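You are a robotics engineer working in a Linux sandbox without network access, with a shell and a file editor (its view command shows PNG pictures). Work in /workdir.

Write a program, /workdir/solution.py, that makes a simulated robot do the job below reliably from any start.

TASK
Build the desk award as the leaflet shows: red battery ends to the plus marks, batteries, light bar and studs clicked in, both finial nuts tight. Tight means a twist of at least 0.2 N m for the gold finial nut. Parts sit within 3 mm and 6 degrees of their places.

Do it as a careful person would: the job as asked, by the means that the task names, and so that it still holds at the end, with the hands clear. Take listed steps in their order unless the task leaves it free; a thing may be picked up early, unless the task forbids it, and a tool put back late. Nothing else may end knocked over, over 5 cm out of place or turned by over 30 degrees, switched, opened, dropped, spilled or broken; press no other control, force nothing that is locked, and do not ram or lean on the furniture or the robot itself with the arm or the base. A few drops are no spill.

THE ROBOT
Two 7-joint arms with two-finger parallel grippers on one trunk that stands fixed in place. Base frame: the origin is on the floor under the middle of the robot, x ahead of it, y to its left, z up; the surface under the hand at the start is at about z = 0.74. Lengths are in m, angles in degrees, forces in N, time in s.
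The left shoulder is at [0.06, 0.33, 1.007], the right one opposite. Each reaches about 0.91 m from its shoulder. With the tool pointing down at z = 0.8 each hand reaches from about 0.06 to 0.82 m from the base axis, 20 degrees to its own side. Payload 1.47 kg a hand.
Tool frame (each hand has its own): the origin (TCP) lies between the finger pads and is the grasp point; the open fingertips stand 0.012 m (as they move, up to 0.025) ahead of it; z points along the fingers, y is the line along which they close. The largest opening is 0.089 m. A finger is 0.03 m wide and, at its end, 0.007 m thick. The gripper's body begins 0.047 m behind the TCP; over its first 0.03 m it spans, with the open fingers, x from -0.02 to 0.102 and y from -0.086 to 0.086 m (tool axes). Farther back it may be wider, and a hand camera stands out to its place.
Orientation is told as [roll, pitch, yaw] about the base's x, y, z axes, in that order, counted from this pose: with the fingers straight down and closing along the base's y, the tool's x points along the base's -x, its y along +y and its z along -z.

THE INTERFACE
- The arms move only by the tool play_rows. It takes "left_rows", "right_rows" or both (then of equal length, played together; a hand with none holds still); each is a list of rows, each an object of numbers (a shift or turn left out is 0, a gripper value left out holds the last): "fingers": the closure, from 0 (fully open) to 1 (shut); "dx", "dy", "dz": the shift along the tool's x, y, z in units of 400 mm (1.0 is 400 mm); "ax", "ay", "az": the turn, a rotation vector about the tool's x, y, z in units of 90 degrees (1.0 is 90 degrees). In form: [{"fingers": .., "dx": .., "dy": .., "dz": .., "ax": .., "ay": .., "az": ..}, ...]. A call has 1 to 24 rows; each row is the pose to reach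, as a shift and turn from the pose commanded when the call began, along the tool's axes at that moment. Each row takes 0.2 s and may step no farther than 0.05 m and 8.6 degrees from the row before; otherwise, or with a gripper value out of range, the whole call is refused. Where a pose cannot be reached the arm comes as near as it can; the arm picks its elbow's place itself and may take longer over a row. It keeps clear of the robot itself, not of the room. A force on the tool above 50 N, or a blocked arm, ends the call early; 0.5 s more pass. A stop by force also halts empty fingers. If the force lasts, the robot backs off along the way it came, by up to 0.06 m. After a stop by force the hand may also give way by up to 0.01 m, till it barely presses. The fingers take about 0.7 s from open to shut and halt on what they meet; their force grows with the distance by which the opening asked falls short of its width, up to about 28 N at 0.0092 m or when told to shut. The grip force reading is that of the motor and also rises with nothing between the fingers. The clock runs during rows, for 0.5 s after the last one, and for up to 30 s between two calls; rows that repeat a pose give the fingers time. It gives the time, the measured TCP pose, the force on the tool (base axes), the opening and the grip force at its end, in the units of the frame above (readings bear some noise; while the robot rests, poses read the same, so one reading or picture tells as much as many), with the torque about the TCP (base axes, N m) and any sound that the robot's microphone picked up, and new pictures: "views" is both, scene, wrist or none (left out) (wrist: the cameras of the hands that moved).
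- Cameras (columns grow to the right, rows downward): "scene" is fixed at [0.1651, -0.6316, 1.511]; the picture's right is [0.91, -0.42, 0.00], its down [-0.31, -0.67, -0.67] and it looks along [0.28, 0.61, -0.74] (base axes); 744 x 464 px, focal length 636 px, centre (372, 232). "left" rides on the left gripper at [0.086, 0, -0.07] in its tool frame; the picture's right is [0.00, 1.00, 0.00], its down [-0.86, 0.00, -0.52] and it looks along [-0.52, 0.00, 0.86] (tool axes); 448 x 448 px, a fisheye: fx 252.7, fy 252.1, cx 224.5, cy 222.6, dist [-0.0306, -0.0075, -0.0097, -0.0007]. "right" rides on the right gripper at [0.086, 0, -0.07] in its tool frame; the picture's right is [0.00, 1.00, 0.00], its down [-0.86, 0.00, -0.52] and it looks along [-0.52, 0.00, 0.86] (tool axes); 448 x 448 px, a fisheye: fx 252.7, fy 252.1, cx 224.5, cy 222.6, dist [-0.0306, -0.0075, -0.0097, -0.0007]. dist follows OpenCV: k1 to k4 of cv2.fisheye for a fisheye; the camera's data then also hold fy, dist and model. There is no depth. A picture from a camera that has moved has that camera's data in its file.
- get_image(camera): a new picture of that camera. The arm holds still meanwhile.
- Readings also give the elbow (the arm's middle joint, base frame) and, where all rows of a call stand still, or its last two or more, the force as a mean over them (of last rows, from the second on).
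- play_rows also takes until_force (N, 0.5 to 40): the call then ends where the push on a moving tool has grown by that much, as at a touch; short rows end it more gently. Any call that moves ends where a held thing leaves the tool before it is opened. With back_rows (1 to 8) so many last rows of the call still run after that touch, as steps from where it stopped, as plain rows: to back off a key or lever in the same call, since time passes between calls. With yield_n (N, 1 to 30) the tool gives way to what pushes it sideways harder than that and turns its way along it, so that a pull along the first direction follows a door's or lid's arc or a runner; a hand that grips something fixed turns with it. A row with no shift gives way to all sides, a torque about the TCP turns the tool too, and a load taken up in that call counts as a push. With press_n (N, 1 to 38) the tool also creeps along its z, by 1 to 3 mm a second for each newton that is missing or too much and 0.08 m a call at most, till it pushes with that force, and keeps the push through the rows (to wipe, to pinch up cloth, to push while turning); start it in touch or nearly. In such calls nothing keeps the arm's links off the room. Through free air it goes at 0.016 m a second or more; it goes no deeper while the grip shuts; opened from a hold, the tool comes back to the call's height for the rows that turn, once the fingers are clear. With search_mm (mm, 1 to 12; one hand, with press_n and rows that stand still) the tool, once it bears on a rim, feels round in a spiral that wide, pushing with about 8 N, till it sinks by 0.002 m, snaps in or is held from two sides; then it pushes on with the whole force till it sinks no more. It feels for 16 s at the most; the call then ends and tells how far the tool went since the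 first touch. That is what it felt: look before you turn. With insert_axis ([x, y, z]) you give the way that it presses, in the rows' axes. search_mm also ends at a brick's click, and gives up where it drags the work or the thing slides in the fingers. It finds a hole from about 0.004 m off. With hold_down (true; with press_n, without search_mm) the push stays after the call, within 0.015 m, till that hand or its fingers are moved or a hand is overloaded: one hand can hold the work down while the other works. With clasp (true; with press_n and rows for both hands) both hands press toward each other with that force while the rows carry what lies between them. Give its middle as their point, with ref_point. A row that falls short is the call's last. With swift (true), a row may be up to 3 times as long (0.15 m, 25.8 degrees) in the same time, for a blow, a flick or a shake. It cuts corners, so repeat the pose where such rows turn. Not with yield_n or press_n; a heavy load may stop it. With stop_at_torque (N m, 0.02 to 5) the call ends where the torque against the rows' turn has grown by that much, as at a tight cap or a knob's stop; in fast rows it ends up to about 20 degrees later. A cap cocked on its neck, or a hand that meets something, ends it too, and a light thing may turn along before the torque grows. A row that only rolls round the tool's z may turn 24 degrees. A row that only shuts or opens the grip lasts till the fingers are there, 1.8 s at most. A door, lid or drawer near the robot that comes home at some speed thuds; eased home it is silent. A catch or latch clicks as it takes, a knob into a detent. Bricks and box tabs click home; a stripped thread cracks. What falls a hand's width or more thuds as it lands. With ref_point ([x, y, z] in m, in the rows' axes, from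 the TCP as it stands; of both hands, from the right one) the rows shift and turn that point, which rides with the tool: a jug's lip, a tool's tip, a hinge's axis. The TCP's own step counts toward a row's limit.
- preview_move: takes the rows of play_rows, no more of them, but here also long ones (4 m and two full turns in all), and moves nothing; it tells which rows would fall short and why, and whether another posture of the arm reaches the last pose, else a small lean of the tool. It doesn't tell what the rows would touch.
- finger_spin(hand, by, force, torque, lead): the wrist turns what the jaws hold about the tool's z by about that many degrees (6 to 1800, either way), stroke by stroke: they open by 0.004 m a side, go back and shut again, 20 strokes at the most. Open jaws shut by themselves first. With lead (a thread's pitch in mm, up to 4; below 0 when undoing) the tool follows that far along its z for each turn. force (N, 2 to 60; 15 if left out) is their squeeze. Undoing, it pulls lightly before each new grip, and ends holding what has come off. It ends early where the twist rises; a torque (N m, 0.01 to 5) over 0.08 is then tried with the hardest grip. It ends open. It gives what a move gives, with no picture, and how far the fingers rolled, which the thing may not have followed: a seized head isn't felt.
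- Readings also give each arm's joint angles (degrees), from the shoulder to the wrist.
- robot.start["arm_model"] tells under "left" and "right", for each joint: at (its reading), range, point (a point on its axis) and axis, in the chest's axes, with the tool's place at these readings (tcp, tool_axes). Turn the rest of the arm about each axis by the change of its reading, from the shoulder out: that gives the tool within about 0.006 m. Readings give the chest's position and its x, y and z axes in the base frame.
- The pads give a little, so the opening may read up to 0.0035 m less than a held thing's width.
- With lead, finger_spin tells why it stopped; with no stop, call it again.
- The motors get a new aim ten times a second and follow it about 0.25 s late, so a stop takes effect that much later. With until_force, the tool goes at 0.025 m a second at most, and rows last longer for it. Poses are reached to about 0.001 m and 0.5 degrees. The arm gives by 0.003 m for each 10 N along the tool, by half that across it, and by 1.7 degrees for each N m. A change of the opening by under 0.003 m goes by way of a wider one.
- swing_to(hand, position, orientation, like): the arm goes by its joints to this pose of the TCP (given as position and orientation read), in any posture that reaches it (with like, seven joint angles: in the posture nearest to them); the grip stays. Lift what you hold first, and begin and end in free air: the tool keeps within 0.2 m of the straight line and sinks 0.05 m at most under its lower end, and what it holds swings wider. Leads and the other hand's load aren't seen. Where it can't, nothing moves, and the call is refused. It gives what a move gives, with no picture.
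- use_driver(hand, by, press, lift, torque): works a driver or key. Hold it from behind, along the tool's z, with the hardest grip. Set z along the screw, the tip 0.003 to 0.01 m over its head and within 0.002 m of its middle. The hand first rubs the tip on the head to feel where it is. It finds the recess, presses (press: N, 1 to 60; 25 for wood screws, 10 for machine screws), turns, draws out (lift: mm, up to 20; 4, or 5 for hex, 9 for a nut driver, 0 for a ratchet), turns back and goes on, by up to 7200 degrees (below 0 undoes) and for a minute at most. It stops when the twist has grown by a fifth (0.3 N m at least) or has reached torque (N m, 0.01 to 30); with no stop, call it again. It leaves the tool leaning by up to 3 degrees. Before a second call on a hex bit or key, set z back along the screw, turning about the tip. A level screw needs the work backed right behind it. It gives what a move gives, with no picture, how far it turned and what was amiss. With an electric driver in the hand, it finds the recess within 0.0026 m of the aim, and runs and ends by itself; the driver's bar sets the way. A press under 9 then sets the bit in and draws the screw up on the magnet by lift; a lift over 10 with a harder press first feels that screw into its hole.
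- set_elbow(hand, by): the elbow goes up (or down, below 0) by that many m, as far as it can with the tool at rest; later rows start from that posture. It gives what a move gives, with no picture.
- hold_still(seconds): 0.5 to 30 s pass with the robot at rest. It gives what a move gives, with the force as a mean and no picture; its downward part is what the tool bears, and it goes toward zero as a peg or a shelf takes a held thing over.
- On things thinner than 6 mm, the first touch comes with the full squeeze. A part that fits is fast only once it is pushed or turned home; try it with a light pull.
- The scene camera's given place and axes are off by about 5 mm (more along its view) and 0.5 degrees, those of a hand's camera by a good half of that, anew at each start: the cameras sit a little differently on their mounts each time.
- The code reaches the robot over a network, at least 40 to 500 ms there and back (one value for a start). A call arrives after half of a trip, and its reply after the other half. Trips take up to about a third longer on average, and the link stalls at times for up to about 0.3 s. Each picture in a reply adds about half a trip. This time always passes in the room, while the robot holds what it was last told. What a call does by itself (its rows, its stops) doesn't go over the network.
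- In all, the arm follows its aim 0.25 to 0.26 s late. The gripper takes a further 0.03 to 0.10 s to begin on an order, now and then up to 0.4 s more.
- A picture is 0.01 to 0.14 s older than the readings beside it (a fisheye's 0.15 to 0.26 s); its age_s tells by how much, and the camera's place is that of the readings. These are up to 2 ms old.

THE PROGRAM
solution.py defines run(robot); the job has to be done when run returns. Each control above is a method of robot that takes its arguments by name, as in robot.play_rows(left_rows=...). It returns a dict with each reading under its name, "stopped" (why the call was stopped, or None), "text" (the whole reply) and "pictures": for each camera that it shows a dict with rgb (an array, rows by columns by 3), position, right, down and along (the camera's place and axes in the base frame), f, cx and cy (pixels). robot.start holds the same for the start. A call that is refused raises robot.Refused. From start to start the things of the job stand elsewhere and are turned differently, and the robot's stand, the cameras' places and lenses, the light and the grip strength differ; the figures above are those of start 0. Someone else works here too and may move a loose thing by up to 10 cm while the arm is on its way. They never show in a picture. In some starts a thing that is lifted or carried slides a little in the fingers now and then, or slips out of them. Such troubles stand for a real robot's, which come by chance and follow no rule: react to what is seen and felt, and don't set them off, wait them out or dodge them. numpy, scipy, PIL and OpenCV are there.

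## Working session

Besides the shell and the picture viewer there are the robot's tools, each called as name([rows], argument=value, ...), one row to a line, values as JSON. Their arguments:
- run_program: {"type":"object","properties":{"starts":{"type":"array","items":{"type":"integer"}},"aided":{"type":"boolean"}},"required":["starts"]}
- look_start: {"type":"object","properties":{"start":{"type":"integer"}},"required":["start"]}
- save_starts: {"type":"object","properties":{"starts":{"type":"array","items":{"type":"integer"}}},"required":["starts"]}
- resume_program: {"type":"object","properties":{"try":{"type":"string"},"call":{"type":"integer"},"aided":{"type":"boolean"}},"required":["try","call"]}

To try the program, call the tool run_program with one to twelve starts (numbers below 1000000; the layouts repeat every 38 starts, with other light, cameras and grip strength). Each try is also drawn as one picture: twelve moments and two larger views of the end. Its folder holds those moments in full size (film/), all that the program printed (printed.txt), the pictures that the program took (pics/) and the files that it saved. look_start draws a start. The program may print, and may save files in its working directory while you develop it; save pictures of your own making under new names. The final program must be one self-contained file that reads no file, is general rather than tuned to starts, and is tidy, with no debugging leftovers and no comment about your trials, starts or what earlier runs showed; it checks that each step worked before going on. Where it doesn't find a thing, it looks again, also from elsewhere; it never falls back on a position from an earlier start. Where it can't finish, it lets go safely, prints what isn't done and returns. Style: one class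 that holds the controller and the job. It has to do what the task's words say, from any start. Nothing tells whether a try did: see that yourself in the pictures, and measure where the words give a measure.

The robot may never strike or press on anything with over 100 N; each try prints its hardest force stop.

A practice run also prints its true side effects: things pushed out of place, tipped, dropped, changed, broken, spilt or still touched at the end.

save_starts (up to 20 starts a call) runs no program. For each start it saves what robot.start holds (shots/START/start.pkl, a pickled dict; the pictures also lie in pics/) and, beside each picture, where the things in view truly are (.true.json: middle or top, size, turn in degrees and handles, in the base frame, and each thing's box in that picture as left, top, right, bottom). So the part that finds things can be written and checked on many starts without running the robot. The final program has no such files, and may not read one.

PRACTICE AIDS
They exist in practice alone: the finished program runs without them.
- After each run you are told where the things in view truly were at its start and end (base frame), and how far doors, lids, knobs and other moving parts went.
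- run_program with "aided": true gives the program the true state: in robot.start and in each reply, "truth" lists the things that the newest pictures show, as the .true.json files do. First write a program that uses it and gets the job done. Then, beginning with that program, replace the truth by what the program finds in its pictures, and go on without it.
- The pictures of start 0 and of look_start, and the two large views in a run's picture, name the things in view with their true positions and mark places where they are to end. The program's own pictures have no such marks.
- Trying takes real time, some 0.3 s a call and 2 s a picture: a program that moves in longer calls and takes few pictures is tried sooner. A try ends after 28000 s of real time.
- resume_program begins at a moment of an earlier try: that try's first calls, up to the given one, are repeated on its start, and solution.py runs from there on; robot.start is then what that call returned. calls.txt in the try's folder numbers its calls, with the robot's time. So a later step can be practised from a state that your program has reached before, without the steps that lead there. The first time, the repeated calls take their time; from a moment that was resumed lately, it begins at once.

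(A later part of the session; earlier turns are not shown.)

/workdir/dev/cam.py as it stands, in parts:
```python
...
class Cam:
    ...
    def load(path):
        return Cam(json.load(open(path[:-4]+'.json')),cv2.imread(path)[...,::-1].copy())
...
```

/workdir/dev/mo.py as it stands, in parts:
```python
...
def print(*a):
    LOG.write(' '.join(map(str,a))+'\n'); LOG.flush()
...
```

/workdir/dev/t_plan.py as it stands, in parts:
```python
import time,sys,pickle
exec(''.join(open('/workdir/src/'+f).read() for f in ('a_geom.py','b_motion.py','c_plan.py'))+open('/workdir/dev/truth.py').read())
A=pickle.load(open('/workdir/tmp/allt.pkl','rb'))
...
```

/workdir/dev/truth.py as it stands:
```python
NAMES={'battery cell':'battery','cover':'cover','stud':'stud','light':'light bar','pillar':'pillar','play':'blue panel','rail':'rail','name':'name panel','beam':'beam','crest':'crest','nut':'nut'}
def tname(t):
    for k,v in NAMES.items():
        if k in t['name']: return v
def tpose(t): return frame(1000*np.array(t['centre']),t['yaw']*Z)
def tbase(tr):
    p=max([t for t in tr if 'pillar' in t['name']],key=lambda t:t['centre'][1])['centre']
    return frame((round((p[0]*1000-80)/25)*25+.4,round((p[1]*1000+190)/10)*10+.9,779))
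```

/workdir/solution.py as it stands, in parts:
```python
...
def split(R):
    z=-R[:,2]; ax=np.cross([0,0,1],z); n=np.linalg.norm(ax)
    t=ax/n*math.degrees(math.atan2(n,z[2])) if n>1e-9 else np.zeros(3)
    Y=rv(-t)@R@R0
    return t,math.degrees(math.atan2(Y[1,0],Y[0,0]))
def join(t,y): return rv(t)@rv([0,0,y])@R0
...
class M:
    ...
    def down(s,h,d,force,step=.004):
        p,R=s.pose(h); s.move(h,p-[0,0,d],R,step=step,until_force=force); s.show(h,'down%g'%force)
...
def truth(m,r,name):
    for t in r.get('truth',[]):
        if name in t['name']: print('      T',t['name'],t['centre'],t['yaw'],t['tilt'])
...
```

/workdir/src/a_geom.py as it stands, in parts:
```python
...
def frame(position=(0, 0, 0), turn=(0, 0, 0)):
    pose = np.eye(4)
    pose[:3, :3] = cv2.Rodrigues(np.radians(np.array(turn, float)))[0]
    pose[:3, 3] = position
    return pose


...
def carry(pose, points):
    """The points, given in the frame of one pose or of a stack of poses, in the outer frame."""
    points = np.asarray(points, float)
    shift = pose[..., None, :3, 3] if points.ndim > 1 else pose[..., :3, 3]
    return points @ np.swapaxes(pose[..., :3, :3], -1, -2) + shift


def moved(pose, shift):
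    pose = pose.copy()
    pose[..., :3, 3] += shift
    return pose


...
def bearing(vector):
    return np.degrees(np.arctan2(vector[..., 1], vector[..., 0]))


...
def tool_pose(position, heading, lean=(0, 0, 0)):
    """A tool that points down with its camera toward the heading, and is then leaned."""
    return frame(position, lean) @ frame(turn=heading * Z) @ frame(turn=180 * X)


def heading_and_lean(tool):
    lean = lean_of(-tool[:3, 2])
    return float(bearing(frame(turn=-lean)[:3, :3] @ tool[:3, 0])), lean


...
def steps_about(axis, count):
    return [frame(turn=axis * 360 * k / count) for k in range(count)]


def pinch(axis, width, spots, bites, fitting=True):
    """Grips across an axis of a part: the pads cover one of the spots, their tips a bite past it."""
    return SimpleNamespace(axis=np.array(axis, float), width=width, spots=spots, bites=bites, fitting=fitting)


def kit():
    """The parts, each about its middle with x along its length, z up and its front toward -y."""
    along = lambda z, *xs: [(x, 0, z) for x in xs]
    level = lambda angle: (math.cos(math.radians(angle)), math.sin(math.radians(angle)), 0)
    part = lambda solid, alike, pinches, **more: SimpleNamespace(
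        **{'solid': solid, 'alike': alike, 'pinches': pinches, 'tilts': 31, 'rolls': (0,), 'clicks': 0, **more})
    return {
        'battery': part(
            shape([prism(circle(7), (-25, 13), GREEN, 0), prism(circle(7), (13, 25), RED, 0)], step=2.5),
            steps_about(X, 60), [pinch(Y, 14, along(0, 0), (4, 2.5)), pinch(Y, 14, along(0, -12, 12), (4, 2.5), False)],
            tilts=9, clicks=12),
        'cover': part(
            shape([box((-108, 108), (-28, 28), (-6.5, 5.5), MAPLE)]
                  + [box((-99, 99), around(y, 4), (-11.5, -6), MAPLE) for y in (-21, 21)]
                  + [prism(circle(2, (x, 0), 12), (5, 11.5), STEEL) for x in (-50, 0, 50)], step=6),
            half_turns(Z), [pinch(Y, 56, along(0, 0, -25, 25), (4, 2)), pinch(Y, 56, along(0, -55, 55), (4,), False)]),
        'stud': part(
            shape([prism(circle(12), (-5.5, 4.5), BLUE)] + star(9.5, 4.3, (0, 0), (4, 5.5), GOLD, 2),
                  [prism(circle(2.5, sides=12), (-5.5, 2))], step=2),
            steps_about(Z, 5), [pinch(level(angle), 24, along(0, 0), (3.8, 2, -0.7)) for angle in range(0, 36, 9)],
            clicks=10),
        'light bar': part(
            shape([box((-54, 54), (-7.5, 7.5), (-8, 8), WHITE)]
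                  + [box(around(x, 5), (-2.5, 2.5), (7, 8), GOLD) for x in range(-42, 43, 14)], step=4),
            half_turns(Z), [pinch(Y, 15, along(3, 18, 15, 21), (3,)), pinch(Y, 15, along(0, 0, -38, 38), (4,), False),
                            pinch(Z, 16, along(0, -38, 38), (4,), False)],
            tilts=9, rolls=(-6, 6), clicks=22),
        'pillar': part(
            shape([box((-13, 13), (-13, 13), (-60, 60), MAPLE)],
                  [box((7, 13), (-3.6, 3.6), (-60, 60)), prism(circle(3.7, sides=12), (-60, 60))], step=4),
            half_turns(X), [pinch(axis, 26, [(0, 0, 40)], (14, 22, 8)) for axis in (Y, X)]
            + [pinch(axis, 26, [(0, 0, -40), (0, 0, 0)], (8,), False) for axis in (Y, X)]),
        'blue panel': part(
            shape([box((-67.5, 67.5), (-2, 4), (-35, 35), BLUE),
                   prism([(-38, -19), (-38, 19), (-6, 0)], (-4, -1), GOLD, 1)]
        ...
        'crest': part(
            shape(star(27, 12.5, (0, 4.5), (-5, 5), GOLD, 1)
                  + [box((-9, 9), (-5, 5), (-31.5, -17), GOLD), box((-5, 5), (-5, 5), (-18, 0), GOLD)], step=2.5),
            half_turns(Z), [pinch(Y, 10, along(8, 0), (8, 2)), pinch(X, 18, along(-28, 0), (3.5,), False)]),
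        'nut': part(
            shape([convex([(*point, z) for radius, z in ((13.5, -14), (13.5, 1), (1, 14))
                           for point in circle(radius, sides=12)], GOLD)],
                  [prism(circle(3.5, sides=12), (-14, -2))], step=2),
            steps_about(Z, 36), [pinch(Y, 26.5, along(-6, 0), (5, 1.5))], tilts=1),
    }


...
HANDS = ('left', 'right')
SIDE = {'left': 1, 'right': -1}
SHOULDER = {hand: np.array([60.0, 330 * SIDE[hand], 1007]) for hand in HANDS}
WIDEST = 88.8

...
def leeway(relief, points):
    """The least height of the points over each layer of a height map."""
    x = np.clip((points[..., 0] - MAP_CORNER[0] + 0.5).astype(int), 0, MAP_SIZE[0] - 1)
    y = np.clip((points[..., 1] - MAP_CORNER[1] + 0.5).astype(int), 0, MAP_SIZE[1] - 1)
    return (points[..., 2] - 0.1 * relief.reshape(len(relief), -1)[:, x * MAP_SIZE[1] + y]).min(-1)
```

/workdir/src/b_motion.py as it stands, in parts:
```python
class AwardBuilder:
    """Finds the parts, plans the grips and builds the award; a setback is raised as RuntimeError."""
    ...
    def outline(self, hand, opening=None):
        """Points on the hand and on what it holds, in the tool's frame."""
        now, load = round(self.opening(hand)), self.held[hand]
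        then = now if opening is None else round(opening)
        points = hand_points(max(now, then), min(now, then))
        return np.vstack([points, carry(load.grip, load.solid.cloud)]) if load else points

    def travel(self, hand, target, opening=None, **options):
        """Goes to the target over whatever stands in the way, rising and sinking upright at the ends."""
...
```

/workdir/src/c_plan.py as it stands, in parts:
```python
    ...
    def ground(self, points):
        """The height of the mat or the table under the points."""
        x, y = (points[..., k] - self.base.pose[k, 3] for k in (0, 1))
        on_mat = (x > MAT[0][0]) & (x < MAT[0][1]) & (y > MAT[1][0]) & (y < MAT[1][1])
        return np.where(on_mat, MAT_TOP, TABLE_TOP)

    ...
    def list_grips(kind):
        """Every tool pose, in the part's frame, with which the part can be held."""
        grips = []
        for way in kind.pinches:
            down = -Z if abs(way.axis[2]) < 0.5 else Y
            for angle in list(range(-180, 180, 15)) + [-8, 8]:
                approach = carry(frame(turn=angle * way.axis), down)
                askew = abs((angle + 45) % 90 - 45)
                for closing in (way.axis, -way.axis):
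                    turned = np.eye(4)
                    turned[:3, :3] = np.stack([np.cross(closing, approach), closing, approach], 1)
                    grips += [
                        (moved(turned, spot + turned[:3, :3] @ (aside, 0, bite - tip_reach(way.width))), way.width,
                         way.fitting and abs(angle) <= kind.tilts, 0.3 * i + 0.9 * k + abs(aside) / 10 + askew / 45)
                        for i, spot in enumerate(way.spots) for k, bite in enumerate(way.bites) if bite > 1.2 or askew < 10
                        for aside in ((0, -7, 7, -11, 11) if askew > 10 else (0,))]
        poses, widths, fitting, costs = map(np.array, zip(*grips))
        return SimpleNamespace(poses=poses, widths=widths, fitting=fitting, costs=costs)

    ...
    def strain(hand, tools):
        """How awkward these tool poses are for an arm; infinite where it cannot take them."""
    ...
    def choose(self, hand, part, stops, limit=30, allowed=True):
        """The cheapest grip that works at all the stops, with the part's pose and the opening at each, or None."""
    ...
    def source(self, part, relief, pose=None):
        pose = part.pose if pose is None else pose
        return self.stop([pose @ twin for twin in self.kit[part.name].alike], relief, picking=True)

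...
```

```bash
cd /workdir/src && python - <<'E'
s=open('a_geom.py').read()
s=s.replace("""steps_about(X, 60), [pinch(Y, 14, along(0, 0), (4, 2.5)), pinch(Y, 14, along(0, -12, 12), (4, 2.5), False)],
            tilts=9, clicks=12),""","""steps_about(X, 60), [pinch(Y, 14, along(0, 0), (4, 2.5)), pinch(Y, 14, along(0, -14, 14), (4, 2), False),
                                 pinch(X, 50, along(0, 0), (4, 1.5), False)],
            tilts=9, centred=True, clicks=12),""")
s=s.replace("along(3, 18, 15, 21), (3,))","along(4, 18, 15, 21), (2.5,))").replace("tilts=9, rolls=(-6, 6)","tilts=1, centred=True, rolls=(-6, 6)")
s=s.replace("(5, 1.5))], tilts=1)","(5, 1.5))], tilts=1, centred=True)")
s=s.replace("'tilts': 31, ","'tilts': 31, 'centred': False, ")
open('a_geom.py','w').write(s)
s=open('c_plan.py').read()
s=s.replace("way.fitting and abs(angle) <= kind.tilts, 0.3","way.fitting and abs(angle) <= kind.tilts and not (aside and kind.centred),\n                         0.3")
s=s.replace("for aside in ((0, -7, 7, -11, 11) if askew > 10 else (0,))]","for aside in (0, -7, 7, -11, 11)]").replace("abs(aside) / 10","abs(aside) / (10 if askew > 10 else 5)")
open('c_plan.py','w').write(s)
E
cd /workdir; export OMP_NUM_THREADS=1 OPENBLAS_NUM_THREADS=1; (python dev/t_plan.py $(seq 0 18) > tmp/p0.txt &  python dev/t_plan.py $(seq 19 37) > tmp/p1.txt; wait); cat tmp/p0.txt tmp/p1.txt | grep -v battery | sed -E 's/ [a-z]+:[lr][0-4](\([0-9]+,[0-9]+\))?( |$)/ /g; s/ [a-z]+:[lr][0-4](\([0-9]+,[0-9]+\))?( |$)/ /g; s/ [a-z]+:[lr][0-4](\([0-9]+,[0-9]+\))?( |$)/ /g'
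```

```text
0 3s batt:l8(12,12) batt:r6(3,15)> stud:r7(15,15) cres:r0 
1 4s batt:l6(8,10) batt:r11(12,0)> pill:r0 nut:r5> 
2 2s stud:l5 cres:r0 
3 4s batt:l7(3,15)> pill:r0 rail:NONE 
4 4s batt:r5> batt:NONE ligh:l5(0,6) nut:r2 
5 3s ligh:r3(0,6) nut:r5> 
6 4s batt:r6(12,12) batt:l10(6,0)> cove:l7 rail:l2 
7 2s batt:l5(8,10) blue:l0 
8 2s stud:l6 cres:r0 
9 2s stud:r5 stud:r10(8,8) cres:r1(8,8) 
10 3s batt:l9> pill:r0 nut:l5> 
11 4s batt:r5> batt:l10(15,15)> pill:r0 
12 4s batt:r7(12,0)> batt:l6(3,15)> stud:l5 name:NONE 
13 2s stud:r9(15,15) cres:r1(8,8) 
14 3s cove:r5 rail:l1 
15 5s batt:l9(6,0)> batt:l10> pill:r0 
16 2s batt:r6(12,12) blue:l0 
17 2s batt:r5(6,12) blue:l0 rail:r4> 
18 2s ligh:l3(0,6) nut:r1 
19 3s batt:l5(0,12) batt:r6(3,15)> stud:NONE cres:r3(15,15) nut:r4> 
20 3s batt:l5(6,0)> pill:r0 
21 2s ligh:l3(0,6) nut:l1 
22 3s batt:r5(6,12) batt:NONE blue:l0 
23 2s ligh:l3(0,6) rail:NONE 
24 2s ligh:l3(0,6) name:l17(45,45)> 
25 2s ligh:r3(0,6) nut:l1 
26 2s ligh:r3(0,6) nut:l1 
27 3s batt:r7(25,14) blue:l0 
28 2s batt:r7(8,10) stud:r5 stud:NONE cres:r0 
29 2s ligh:r3(0,6) nut:l1 
30 2s batt:r5(8,14) batt:r5(8,10) stud:NONE cres:r0 
31 2s batt:r7(8,14) stud:l5 cres:r0 
32 3s batt:r8(12,12) batt:l9(30,30)> pill:r0 nut:r4> nut:r5> 
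33 4s batt:r8(21,15)> pill:r0 
34 3s batt:r6 stud:l5 name:l7(8,8)> 
35 3s stud:r5 stud:r5(8,8) cres:r0 
36 3s batt:l5(0,12) blue:l0 
37 3s batt:r7 stud:r7(15,15) cres:r0 nut:l6(15,15)> 
```

```bash
cd /workdir/src && cat > d_look.py <<'E'
    # ------------------------------------------------------------ taking pictures

    def view_of(self, hand, reply):
        picture = reply['pictures'][hand]
        u, _, vt = np.linalg.svd(np.array([picture['right'], picture['down'], picture['along']], float).T)
        pose = frame(1000 * np.array(picture['position']))
        pose[:3, :3] = u @ vt
        return SimpleNamespace(
            hand=hand, rgb=np.array(picture['rgb'], np.uint8), nominal=pose, tool=self.tool(hand),
            opening=self.opening(hand), focal=np.array([picture['f'], picture['fy']]),
            centre=np.array([picture['cx'], picture['cy']]), bend=np.array(picture['dist']))

    def look(self, hand, pose=None, opening=None):
        """A picture of the hand's camera, from this tool pose or from where the hand stands."""
        if pose is None:
            return self.view_of(hand, self.go(hand, [self.tool(hand)] * 2, views='wrist'))
        return self.view_of(hand, self.travel(hand, pose, opening, views='wrist'))

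    @staticmethod
    def camera_at(position, heading, pitch=0):
        """The tool pose that has its camera at this place; at a pitch of 31 the camera looks straight down."""
        tool = tool_pose((0, 0, 0), heading) @ frame(turn=pitch * Y)
        return moved(tool, position - carry(tool, CAMERA))

    def raised(self, hand, tool, relief, opening=None):
        """The pose, lifted as far as it takes to keep hand and load well clear of everything."""
        return moved(tool, -min(0, leeway(relief[-1:], carry(tool, self.outline(hand, opening)))[0]) * Z)

    def survey_views(self, hand):
        self.use(hand)
        side = SIDE[hand]
        return [self.look(hand, self.camera_at(np.array([x, y * side, 1090]), 0, pitch), WIDEST)
                for x, y, pitch in ((390, 400, 10), (560, 390, 31), (560, 130, 31), (370, 130, 15))]

    def base_views(self, hand):
        """Pictures of the base from three sides and two heights, which show how the camera sits on the hand."""
        self.use(hand)
        middle, relief, views = self.base.pose[:3, 3], self.relief(), []
        outward = bearing(middle - SHOULDER[hand])
        for heading, height, back in ((outward - 105, 1030, 50), (0, 915, 20), (outward + 105, 1030, 50)):
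            for nearer in range(0, 200, 20):
                place = middle + carry(frame(turn=heading * Z), back * X) - carry(frame(turn=outward * Z), nearer * X)
                tool = self.raised(hand, self.camera_at(np.array([*place[:2], height]), heading), relief)
                if self.strain(hand, tool) < 3:
                    views.append(self.look(hand, tool))
                    break
        return views

    def close_views(self, hand, tool, opening):
        """Two pictures of what lies at a tool pose: one from the side of the way in, one from just short of it."""
        relief = self.relief()
        hover = self.raised(hand, tool @ frame(-45 * Z), relief, opening)
        level = frame(turn=heading_and_lean(tool)[0] * Z)
        asides = [self.raised(hand, moved(hover, carry(level, shift)), relief, opening)
                  for shift in ((-60, 40, 10), (-60, -40, 10), (0, 60, 10), (0, -60, 10), (-70, 0, 10), (40, 40, 25), (40, -40, 25))]
        aside = min(enumerate(asides), key=lambda pair: pair[0] / 4 + pair[1][2, 3] / 30 + self.strain(hand, pair[1]))[1]
        return [self.look(hand, pose, opening) for pose in (aside, hover)]

E
sed -i 's/^WIDEST = 88.8/WIDEST = 88.8\nCAMERA = np.array([86.0, 0, -70])/' a_geom.py
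cat > /workdir/dev/devbase.py <<'E'

import os, pickle, time, traceback
exec(open('/workdir/dev/truth.py').read())
LOG=open('log.txt','w')
def log(*a):
    LOG.write(' '.join(str(np.round(x,1).tolist()) if isinstance(x,(np.ndarray,np.floating,float)) else str(x) for x in a)+'\n'); LOG.flush()
class Dev(AwardBuilder):
    def __init__(s,robot):
        s.n=0; s.tag=''; s.nv=0; s.vf=open('views.pkl','wb'); s.truth=robot.start.get('truth')
        s.number=int(os.getcwd().split('start')[-1].split('_')[0])
        super().__init__(robot)
    def call(s,control,**k):
        s.n+=1
        r=super().call(control,**k)
        extra={a:v for a,v in r.items() if not a.startswith(('left_','right_','chest','left j','right j','stopped')) and a not in ('text','t','truth','pictures','taken','stops so far')}
        if extra or r['stopped'] and 'as was asked' not in r['stopped']: log('   >>',s.n,control,(r['stopped'] or '')[:110],str(extra)[:260])
        return r
    def view_of(s,hand,reply):
        v=super().view_of(hand,reply); v.number=s.nv; s.nv+=1
        d=dict(v.__dict__); d.update(rgb=cv2.imencode('.png',v.rgb,[cv2.IMWRITE_PNG_COMPRESSION,1])[1],tag=s.tag,call=s.n,truth=reply.get('truth'),joints=s.state[hand+'_joint angles'],t=s.state['t'])
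        v.truth=reply.get('truth')
        pickle.dump(d,s.vf); s.vf.flush()
        return v
E
cat > /workdir/dev/epi_data.py <<'E'
def run(robot):
    b=Dev(robot); tr=pickle.load(open('/workdir/tmp/allt.pkl','rb'))[b.number%38]
    b.tag='survey'
    for h in HANDS: b.survey_views(h)
    b.base.pose=tbase(tr)
    for t in tr:
        n=tname(t); p=SimpleNamespace(name=n,solid=b.kit[n].solid,pose=tpose(t),t=t); b.loose.append(p)
        if t['tilt']>80: p.pose=p.pose@frame(turn=90*X)
        c=carry(p.pose,p.solid.corners); p.pose[2,3]+=(b.ground(c)-c[:,2]).max()
    b.tag='base'
    for h in HANDS[::-1]: b.base_views(h)
    todo=[]
    for i,p in enumerate(b.loose):
        if p.name in('pillar','crest','blue panel','beam') and (b.number+i)%2 and not p.t['tilt']: continue
        plans=[q for q in (b.choose(h,p,[b.source(p,b.relief(p))]) for h in HANDS) if q]
        if plans:
            q=min(plans,key=lambda q:q.cost+abs(p.pose[1,3]-SHOULDER[q.hand][1])/1000); todo.append((q.hand,-SIDE[q.hand]*0+p.pose[1,3],i,q.poses[0]@q.grip,q.openings[0]))
        else:
            h=HANDS[int(p.pose[1,3]<0)]; log('no plan',p.name,p.pose[:3,3]); todo.append((h,p.pose[1,3],i,tool_pose(p.pose[:3,3]+25*Z,bearing(p.pose[:3,3]-SHOULDER[h])),45))
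    for h,_,i,tool,op in sorted(todo,key=lambda x:x[:3]):
        b.tag='close %d'%i
        try: b.use(h); b.close_views(h,tool,op)
        except RuntimeError as e: log('FAIL',h,b.loose[i].name,tool[:3,3],heading_and_lean(tool),b.state[h+'_joint angles'],e)
    log('end',b.state['t'],'cpu',time.process_time())
E
cat > /workdir/dev/mk.sh <<'E'
#!/bin/bash
# mk.sh [epilogue]  -> solution.py
cd /workdir
if [ -z "$1" ]; then cat src/[a-z]_*.py > solution.py
else (echo "import os; os.environ['OMP_NUM_THREADS']=os.environ['OPENBLAS_NUM_THREADS']='1'"; cat src/[a-y]_*.py dev/devbase.py dev/epi_$1.py) > solution.py; fi
python -m py_compile solution.py && wc -l solution.py
E
chmod +x /workdir/dev/mk.sh; cd /workdir; dev/mk.sh data
```

```text
796 solution.py
```

run_program(starts=[38,39,41], aided=true)

```text
start 38: the program ran to its end; ended at 146 s after 49 calls; force stops 0; side effects: none; picture: runs/009_start38/film.png
truly, at the start (base frame, m): maple battery cover middle [0.293, 0.403, 0.76], turned 89.0 degrees; grooved maple pillar middle [0.555, -0.06, 0.809], turned -90.0 degrees; grooved maple pillar middle [0.555, -0.13, 0.809], turned 90.0 degrees; blue play panel middle [0.549, 0.38, 0.784], turned -90.0 degrees; walnut middle rail middle [0.399, 0.365, 0.755], turned -134.0 degrees; gold name panel middle [0.48, 0.38, 0.759], turned -90.0 degrees; walnut top beam middle [0.353, 0.13, 0.756], turned -90.0 degrees; gold star crest middle [0.5, -0.2, 0.78], turned -90.0 degrees; green battery cell middle [0.255, -0.166, 0.747], turned -84.0 degrees; green battery cell middle [0.423, -0.056, 0.756], turned 24.0 degrees; green battery cell middle [0.426, -0.287, 0.747], turned 161.0 degrees; blue star stud middle [0.301, -0.226, 0.754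], turned -127.0 degrees; blue star stud middle [0.534, -0.019, 0.754], turned -111.0 degrees; blue star stud middle [0.522, -0.298, 0.745], turned 18.0 degrees; gold finial nut middle [0.321, -0.289, 0.754], turned -167.0 degrees; gold finial nut middle [0.48, -0.048, 0.763], turned -118.0 degrees
truly, at the end (base frame, m): maple battery cover middle [0.293, 0.403, 0.76], turned 89.0 degrees; grooved maple pillar middle [0.555, -0.06, 0.809], turned -90.0 degrees; grooved maple pillar middle [0.555, -0.13, 0.809], turned 90.0 degrees; blue play panel middle [0.549, 0.38, 0.784], turned -90.0 degrees; walnut middle rail middle [0.399, 0.365, 0.755], turned -134.0 degrees; gold name panel middle [0.48, 0.38, 0.759], turned -90.0 degrees; walnut top beam middle [0.353, 0.13, 0.756], turned -90.0 degrees; gold star crest middle [0.5, -0.2, 0.78], turned -90.0 degrees; green battery cell middle [0.255, -0.166, 0.747], turned -84.0 degrees; green battery cell middle [0.423, -0.056, 0.756], turned 24.0 degrees; green battery cell middle [0.426, -0.287, 0.747], turned 161.0 degrees; blue star stud middle [0.301, -0.226, 0.754], turned -127.0 degrees; blue star stud middle [0.534, -0.019, 0.754], turned -111.0 degrees; blue star stud middle [0.522, -0.298, 0.745], turned 18.0 degrees; gold finial nut middle [0.321, -0.289, 0.754], turned -167.0 degrees; gold finial nut middle [0.48, -0.048, 0.763], turned -118.0 degrees

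start 39: the program ran to its end; ended at 158 s after 50 calls; force stops 0; side effects: none; picture: runs/009_start39/film.png
truly, at the start (base frame, m): maple battery cover middle [0.282, 0.253, 0.757], turned -99.0 degrees; grooved maple pillar middle [0.505, -0.26, 0.809], turned -90.0 degrees; grooved maple pillar middle [0.505, -0.33, 0.809], turned 90.0 degrees; blue play panel middle [0.499, 0.18, 0.784], turned -90.0 degrees; walnut middle rail middle [0.365, 0.18, 0.755], turned -90.0 degrees; gold name panel middle [0.408, 0.079, 0.759], turned -6.0 degrees; walnut top beam middle [0.303, -0.07, 0.756], turned -90.0 degrees; gold star crest middle [0.45, -0.4, 0.78], turned -90.0 degrees; green battery cell middle [0.236, 0.034, 0.756], turned -162.0 degrees; green battery cell middle [0.391, -0.293, 0.756], turned 57.0 degrees; green battery cell middle [0.453, -0.321, 0.756], turned -62.0 degrees; blue star stud middle [0.281, -0.334, 0.754], turned 77.0 degrees; blue star stud middle [0.253, -0.172, 0.754], turned -115.0 degrees; blue star stud middle [0.311, -0.477, 0.745], turned -101.0 degrees; gold finial nut middle [0.442, -0.225, 0.763], turned 39.0 degrees; gold finial nut middle [0.395, -0.453, 0.758], turned -74.0 degrees
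truly, at the end (base frame, m): maple battery cover middle [0.282, 0.253, 0.757], turned -99.0 degrees; grooved maple pillar middle [0.505, -0.26, 0.809], turned -90.0 degrees; grooved maple pillar middle [0.505, -0.33, 0.809], turned 90.0 degrees; blue play panel middle [0.499, 0.18, 0.784], turned -90.0 degrees; walnut middle rail middle [0.365, 0.18, 0.755], turned -90.0 degrees; gold name panel middle [0.408, 0.079, 0.759], turned -6.0 degrees; walnut top beam middle [0.303, -0.07, 0.756], turned -90.0 degrees; gold star crest middle [0.45, -0.4, 0.78], turned -90.0 degrees; green battery cell middle [0.236, 0.034, 0.756], turned -162.0 degrees; green battery cell middle [0.391, -0.293, 0.756], turned 57.0 degrees; green battery cell middle [0.453, -0.321, 0.756], turned -62.0 degrees; blue star stud middle [0.281, -0.334, 0.754], turned 77.0 degrees; blue star stud middle [0.253, -0.172, 0.754], turned -115.0 degrees; blue star stud middle [0.311, -0.477, 0.745], turned -101.0 degrees; gold finial nut middle [0.442, -0.225, 0.763], turned 39.0 degrees; gold finial nut middle [0.395, -0.453, 0.758], turned -74.0 degrees

start 41: the program ran to its end; ended at 160 s after 51 calls; force stops 0; side effects: none; picture: runs/009_start41/film.png
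truly, at the start (base frame, m): maple battery cover middle [0.27, 0.38, 0.76], turned -90.0 degrees; grooved maple pillar middle [0.505, -0.06, 0.809], turned -90.0 degrees; grooved maple pillar middle [0.505, -0.13, 0.809], turned 90.0 degrees; blue play panel middle [0.499, 0.38, 0.784], turned -90.0 degrees; walnut middle rail middle [0.424, 0.273, 0.755], turned -4.0 degrees; gold name panel middle [0.559, 0.3, 0.759], turned 82.0 degrees; walnut top beam middle [0.303, 0.13, 0.756], turned -90.0 degrees; gold star crest middle [0.45, -0.2, 0.78], turned -90.0 degrees; green battery cell middle [0.303, -0.006, 0.756], turned 40.0 degrees; green battery cell middle [0.285, -0.222, 0.756], turned 1.0 degrees; green battery cell middle [0.201, -0.2, 0.747], turned -87.0 degrees; blue star stud middle [0.224, -0.139, 0.754], turned 95.0 degrees; blue star stud middle [0.208, -0.046, 0.751], turned 149.0 degrees; blue star stud middle [0.27, -0.289, 0.745], turned 111.0 degrees; gold finial nut middle [0.447, -0.024, 0.763], turned 5.0 degrees; gold finial nut middle [0.301, -0.127, 0.763], turned 68.0 degrees
truly, at the end (base frame, m): maple battery cover middle [0.27, 0.38, 0.76], turned -90.0 degrees; grooved maple pillar middle [0.505, -0.06, 0.809], turned -90.0 degrees; grooved maple pillar middle [0.505, -0.13, 0.809], turned 90.0 degrees; blue play panel middle [0.499, 0.38, 0.784], turned -90.0 degrees; walnut middle rail middle [0.424, 0.273, 0.755], turned -4.0 degrees; gold name panel middle [0.559, 0.3, 0.759], turned 82.0 degrees; walnut top beam middle [0.303, 0.13, 0.756], turned -90.0 degrees; gold star crest middle [0.45, -0.2, 0.78], turned -90.0 degrees; green battery cell middle [0.303, -0.006, 0.756], turned 40.0 degrees; green battery cell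 middle [0.285, -0.222, 0.756], turned 1.0 degrees; green battery cell middle [0.201, -0.2, 0.747], turned -87.0 degrees; blue star stud middle [0.224, -0.139, 0.754], turned 95.0 degrees; blue star stud middle [0.208, -0.046, 0.751], turned 149.0 degrees; blue star stud middle [0.27, -0.289, 0.745], turned 111.0 degrees; gold finial nut middle [0.447, -0.024, 0.763], turned 5.0 degrees; gold finial nut middle [0.301, -0.127, 0.763], turned 68.0 degrees
```

```bash
cd /workdir; cat runs/009_*/log.txt | cut -c1-200; cat > dev/ld.py <<'E'
import os; os.environ['OMP_NUM_THREADS']=os.environ['OPENBLAS_NUM_THREADS']='1'
import pickle,glob,time,sys
_src=''.join(open(f).read() for f in sorted(glob.glob('/workdir/src/[a-y]_*.py')))
open('/tmp/_cat.py','w').write(_src)
exec(compile(_src,'/tmp/_cat.py','exec')); exec(open('/workdir/dev/truth.py').read())
cv2.setNumThreads(1)
ALLT=pickle.load(open('/workdir/tmp/allt.pkl','rb'))
def rundir(st,run='*'): return sorted(d for d in glob.glob(f'/workdir/runs/{run}_start{st}') if os.path.exists(d+'/views.pkl'))[0 if run=='*' else -1]
def load(st,run='*',want=None):
    f=open(rundir(st,run)+'/views.pkl','rb'); out=[]
    while True:
        try: d=pickle.load(f)
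        except Exception: break
        if want and not want(d): continue
        d['rgb']=cv2.imdecode(d['rgb'],1); out.append(SimpleNamespace(**d))
    return out
def sheet(ims,cols,path='/workdir/tmp/a.png'):
    ims=list(ims); ims+=[np.zeros_like(ims[0])]*(-len(ims)%cols)
    cv2.imwrite(path,np.vstack([np.hstack(ims[i:i+cols]) for i in range(0,len(ims),cols)])[...,::-1])
def label(im,t): return cv2.putText(np.ascontiguousarray(im),str(t),(3,13),0,.45,(0,255,255))
E
cd dev; python - <<'E'
exec(open('ld.py').read())
V=load(39)
sheet([label(v.rgb.copy(),v.tag+' '+v.hand) for v in V[:12]],4)
for v in V[:14]: print(v.hand,v.t,v.joints, round(float(AwardBuilder.strain(v.hand,v.tool)),1))
E
```

```text
end 145.8 cpu 5.1
end 158.2 cpu 5.5
   >> 1 play_rows  {'head pan, tilt': [8.5, 61.4]}
   >> 2 play_rows  {'head pan, tilt': [8.5, 61.4]}
   >> 3 play_rows  {'head pan, tilt': [8.5, 61.4]}
   >> 4 play_rows  {'head pan, tilt': [8.5, 61.4]}
   >> 5 play_rows  {'head pan, tilt': [8.5, 61.4]}
   >> 6 play_rows  {'head pan, tilt': [8.5, 61.4]}
   >> 7 play_rows  {'head pan, tilt': [8.5, 61.4]}
   >> 8 play_rows  {'head pan, tilt': [8.5, 61.4]}
   >> 9 play_rows  {'head pan, tilt': [8.5, 61.4]}
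   >> 10 play_rows  {'head pan, tilt': [8.5, 61.4]}
   >> 11 play_rows  {'head pan, tilt': [8.5, 61.4]}
   >> 12 play_rows  {'head pan, tilt': [8.5, 61.4]}
   >> 13 play_rows  {'head pan, tilt': [8.5, 61.4]}
   >> 14 play_rows  {'head pan, tilt': [8.5, 61.4]}
   >> 15 play_rows  {'head pan, tilt': [8.5, 61.4]}
   >> 16 play_rows  {'head pan, tilt': [8.5, 61.4]}
   >> 17 play_rows  {'head pan, tilt': [8.5, 61.4]}
   >> 18 play_rows  {'head pan, tilt': [8.5, 61.4]}
   >> 19 play_rows  {'head pan, tilt': [8.5, 61.4]}
   >> 20 play_rows  {'head pan, tilt': [8.5, 61.4]}
   >> 21 play_rows  {'head pan, tilt': [8.5, 61.4]}
   >> 22 play_rows  {'head pan, tilt': [8.5, 61.4]}
   >> 23 play_rows  {'head pan, tilt': [8.5, 61.4]}
   >> 24 play_rows  {'head pan, tilt': [8.5, 61.4]}
   >> 25 play_rows  {'head pan, tilt': [8.5, 61.4]}
   >> 26 play_rows  {'head pan, tilt': [8.5, 61.4]}
   >> 27 play_rows  {'head pan, tilt': [8.5, 61.4]}
   >> 28 play_rows  {'head pan, tilt': [8.5, 61.4]}
   >> 29 play_rows  {'head pan, tilt': [8.5, 61.4]}
   >> 30 play_rows  {'head pan, tilt': [8.5, 61.4]}
   >> 31 play_rows  {'head pan, tilt': [8.5, 61.4]}
   >> 32 play_rows  {'head pan, tilt': [8.5, 61.4]}
   >> 33 play_rows  {'head pan, tilt': [8.5, 61.4]}
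   >> 34 play_rows  {'head pan, tilt': [8.5, 61.4]}
   >> 35 play_rows  {'head pan, tilt': [8.5, 61.4]}
   >> 36 play_rows  {'head pan, tilt': [8.5, 61.4]}
   >> 37 play_rows  {'head pan, tilt': [8.5, 61.4]}
   >> 38 play_rows  {'head pan, tilt': [8.5, 61.4]}
   >> 39 play_rows  {'head pan, tilt': [8.5, 61.4]}
   >> 40 play_rows  {'head pan, tilt': [8.5, 61.4]}
   >> 41 play_rows  {'head pan, tilt': [8.5, 61.4]}
   >> 42 play_rows  {'head pan, tilt': [8.5, 61.4]}
   >> 43 play_rows  {'head pan, tilt': [8.5, 61.4]}
   >> 44 play_rows  {'head pan, tilt': [8.5, 61.4]}
   >> 45 play_rows  {'head pan, tilt': [8.5, 61.4]}
   >> 46 play_rows  {'head pan, tilt': [8.5, 61.4]}
   >> 47 play_rows  {'head pan, tilt': [8.5, 61.4]}
   >> 48 play_rows  {'head pan, tilt': [8.5, 61.4]}
   >> 49 play_rows  {'head pan, tilt': [8.5, 61.4]}
   >> 50 play_rows  {'head pan, tilt': [8.5, 61.4]}
   >> 51 play_rows  {'head pan, tilt': [8.5, 61.4]}
end 160.2 cpu 5.7
left 15.6 [-16.5, -52.1, -0.8, 153.5, 2.5, 68.9, -17.8] 0.0
left 18.7 [-9.4, -19.4, 1.5, 145.6, 10.6, 23.6, -16.4] 0.0
left 21.6 [-15.6, -13.7, 41.0, 136.3, -10.2, 26.6, 34.9] 0.1
left 24.5 [11.7, -48.3, 28.3, 150.4, 14.2, 61.7, 28.4] 0.1
right 30.7 [-16.4, -52.5, -1.3, 153.6, 2.5, 69.6, -18.1] 0.0
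right 33.8 [-10.2, -18.6, 2.3, 145.0, 11.5, 23.3, -17.5] 0.0
right 36.8 [-14.2, -13.7, 39.8, 136.5, -10.6, 26.4, 35.5] 0.1
right 39.7 [10.8, -48.0, 28.7, 149.8, 14.4, 61.9, 27.9] 0.1
right 44.0 [-20.2, -2.4, 59.2, 119.5, 2.4, 62.0, 107.5] 0.7
right 48.0 [-10.8, -4.5, 52.0, 142.4, 5.4, 40.3, 37.1] 0.1
right 53.5 [-4.6, -1.2, 35.6, 119.2, 0.7, 62.0, -110.2] 0.7
left 65.9 [35.3, 16.3, 9.8, 97.6, -3.0, 66.4, -106.7] 0.7
left 72.7 [53.8, 14.6, -0.5, 120.3, -0.1, 45.1, 53.5] 0.1
left 76.1 [59.6, 15.9, -9.7, 98.3, 2.7, 65.8, 106.6] 0.7
```

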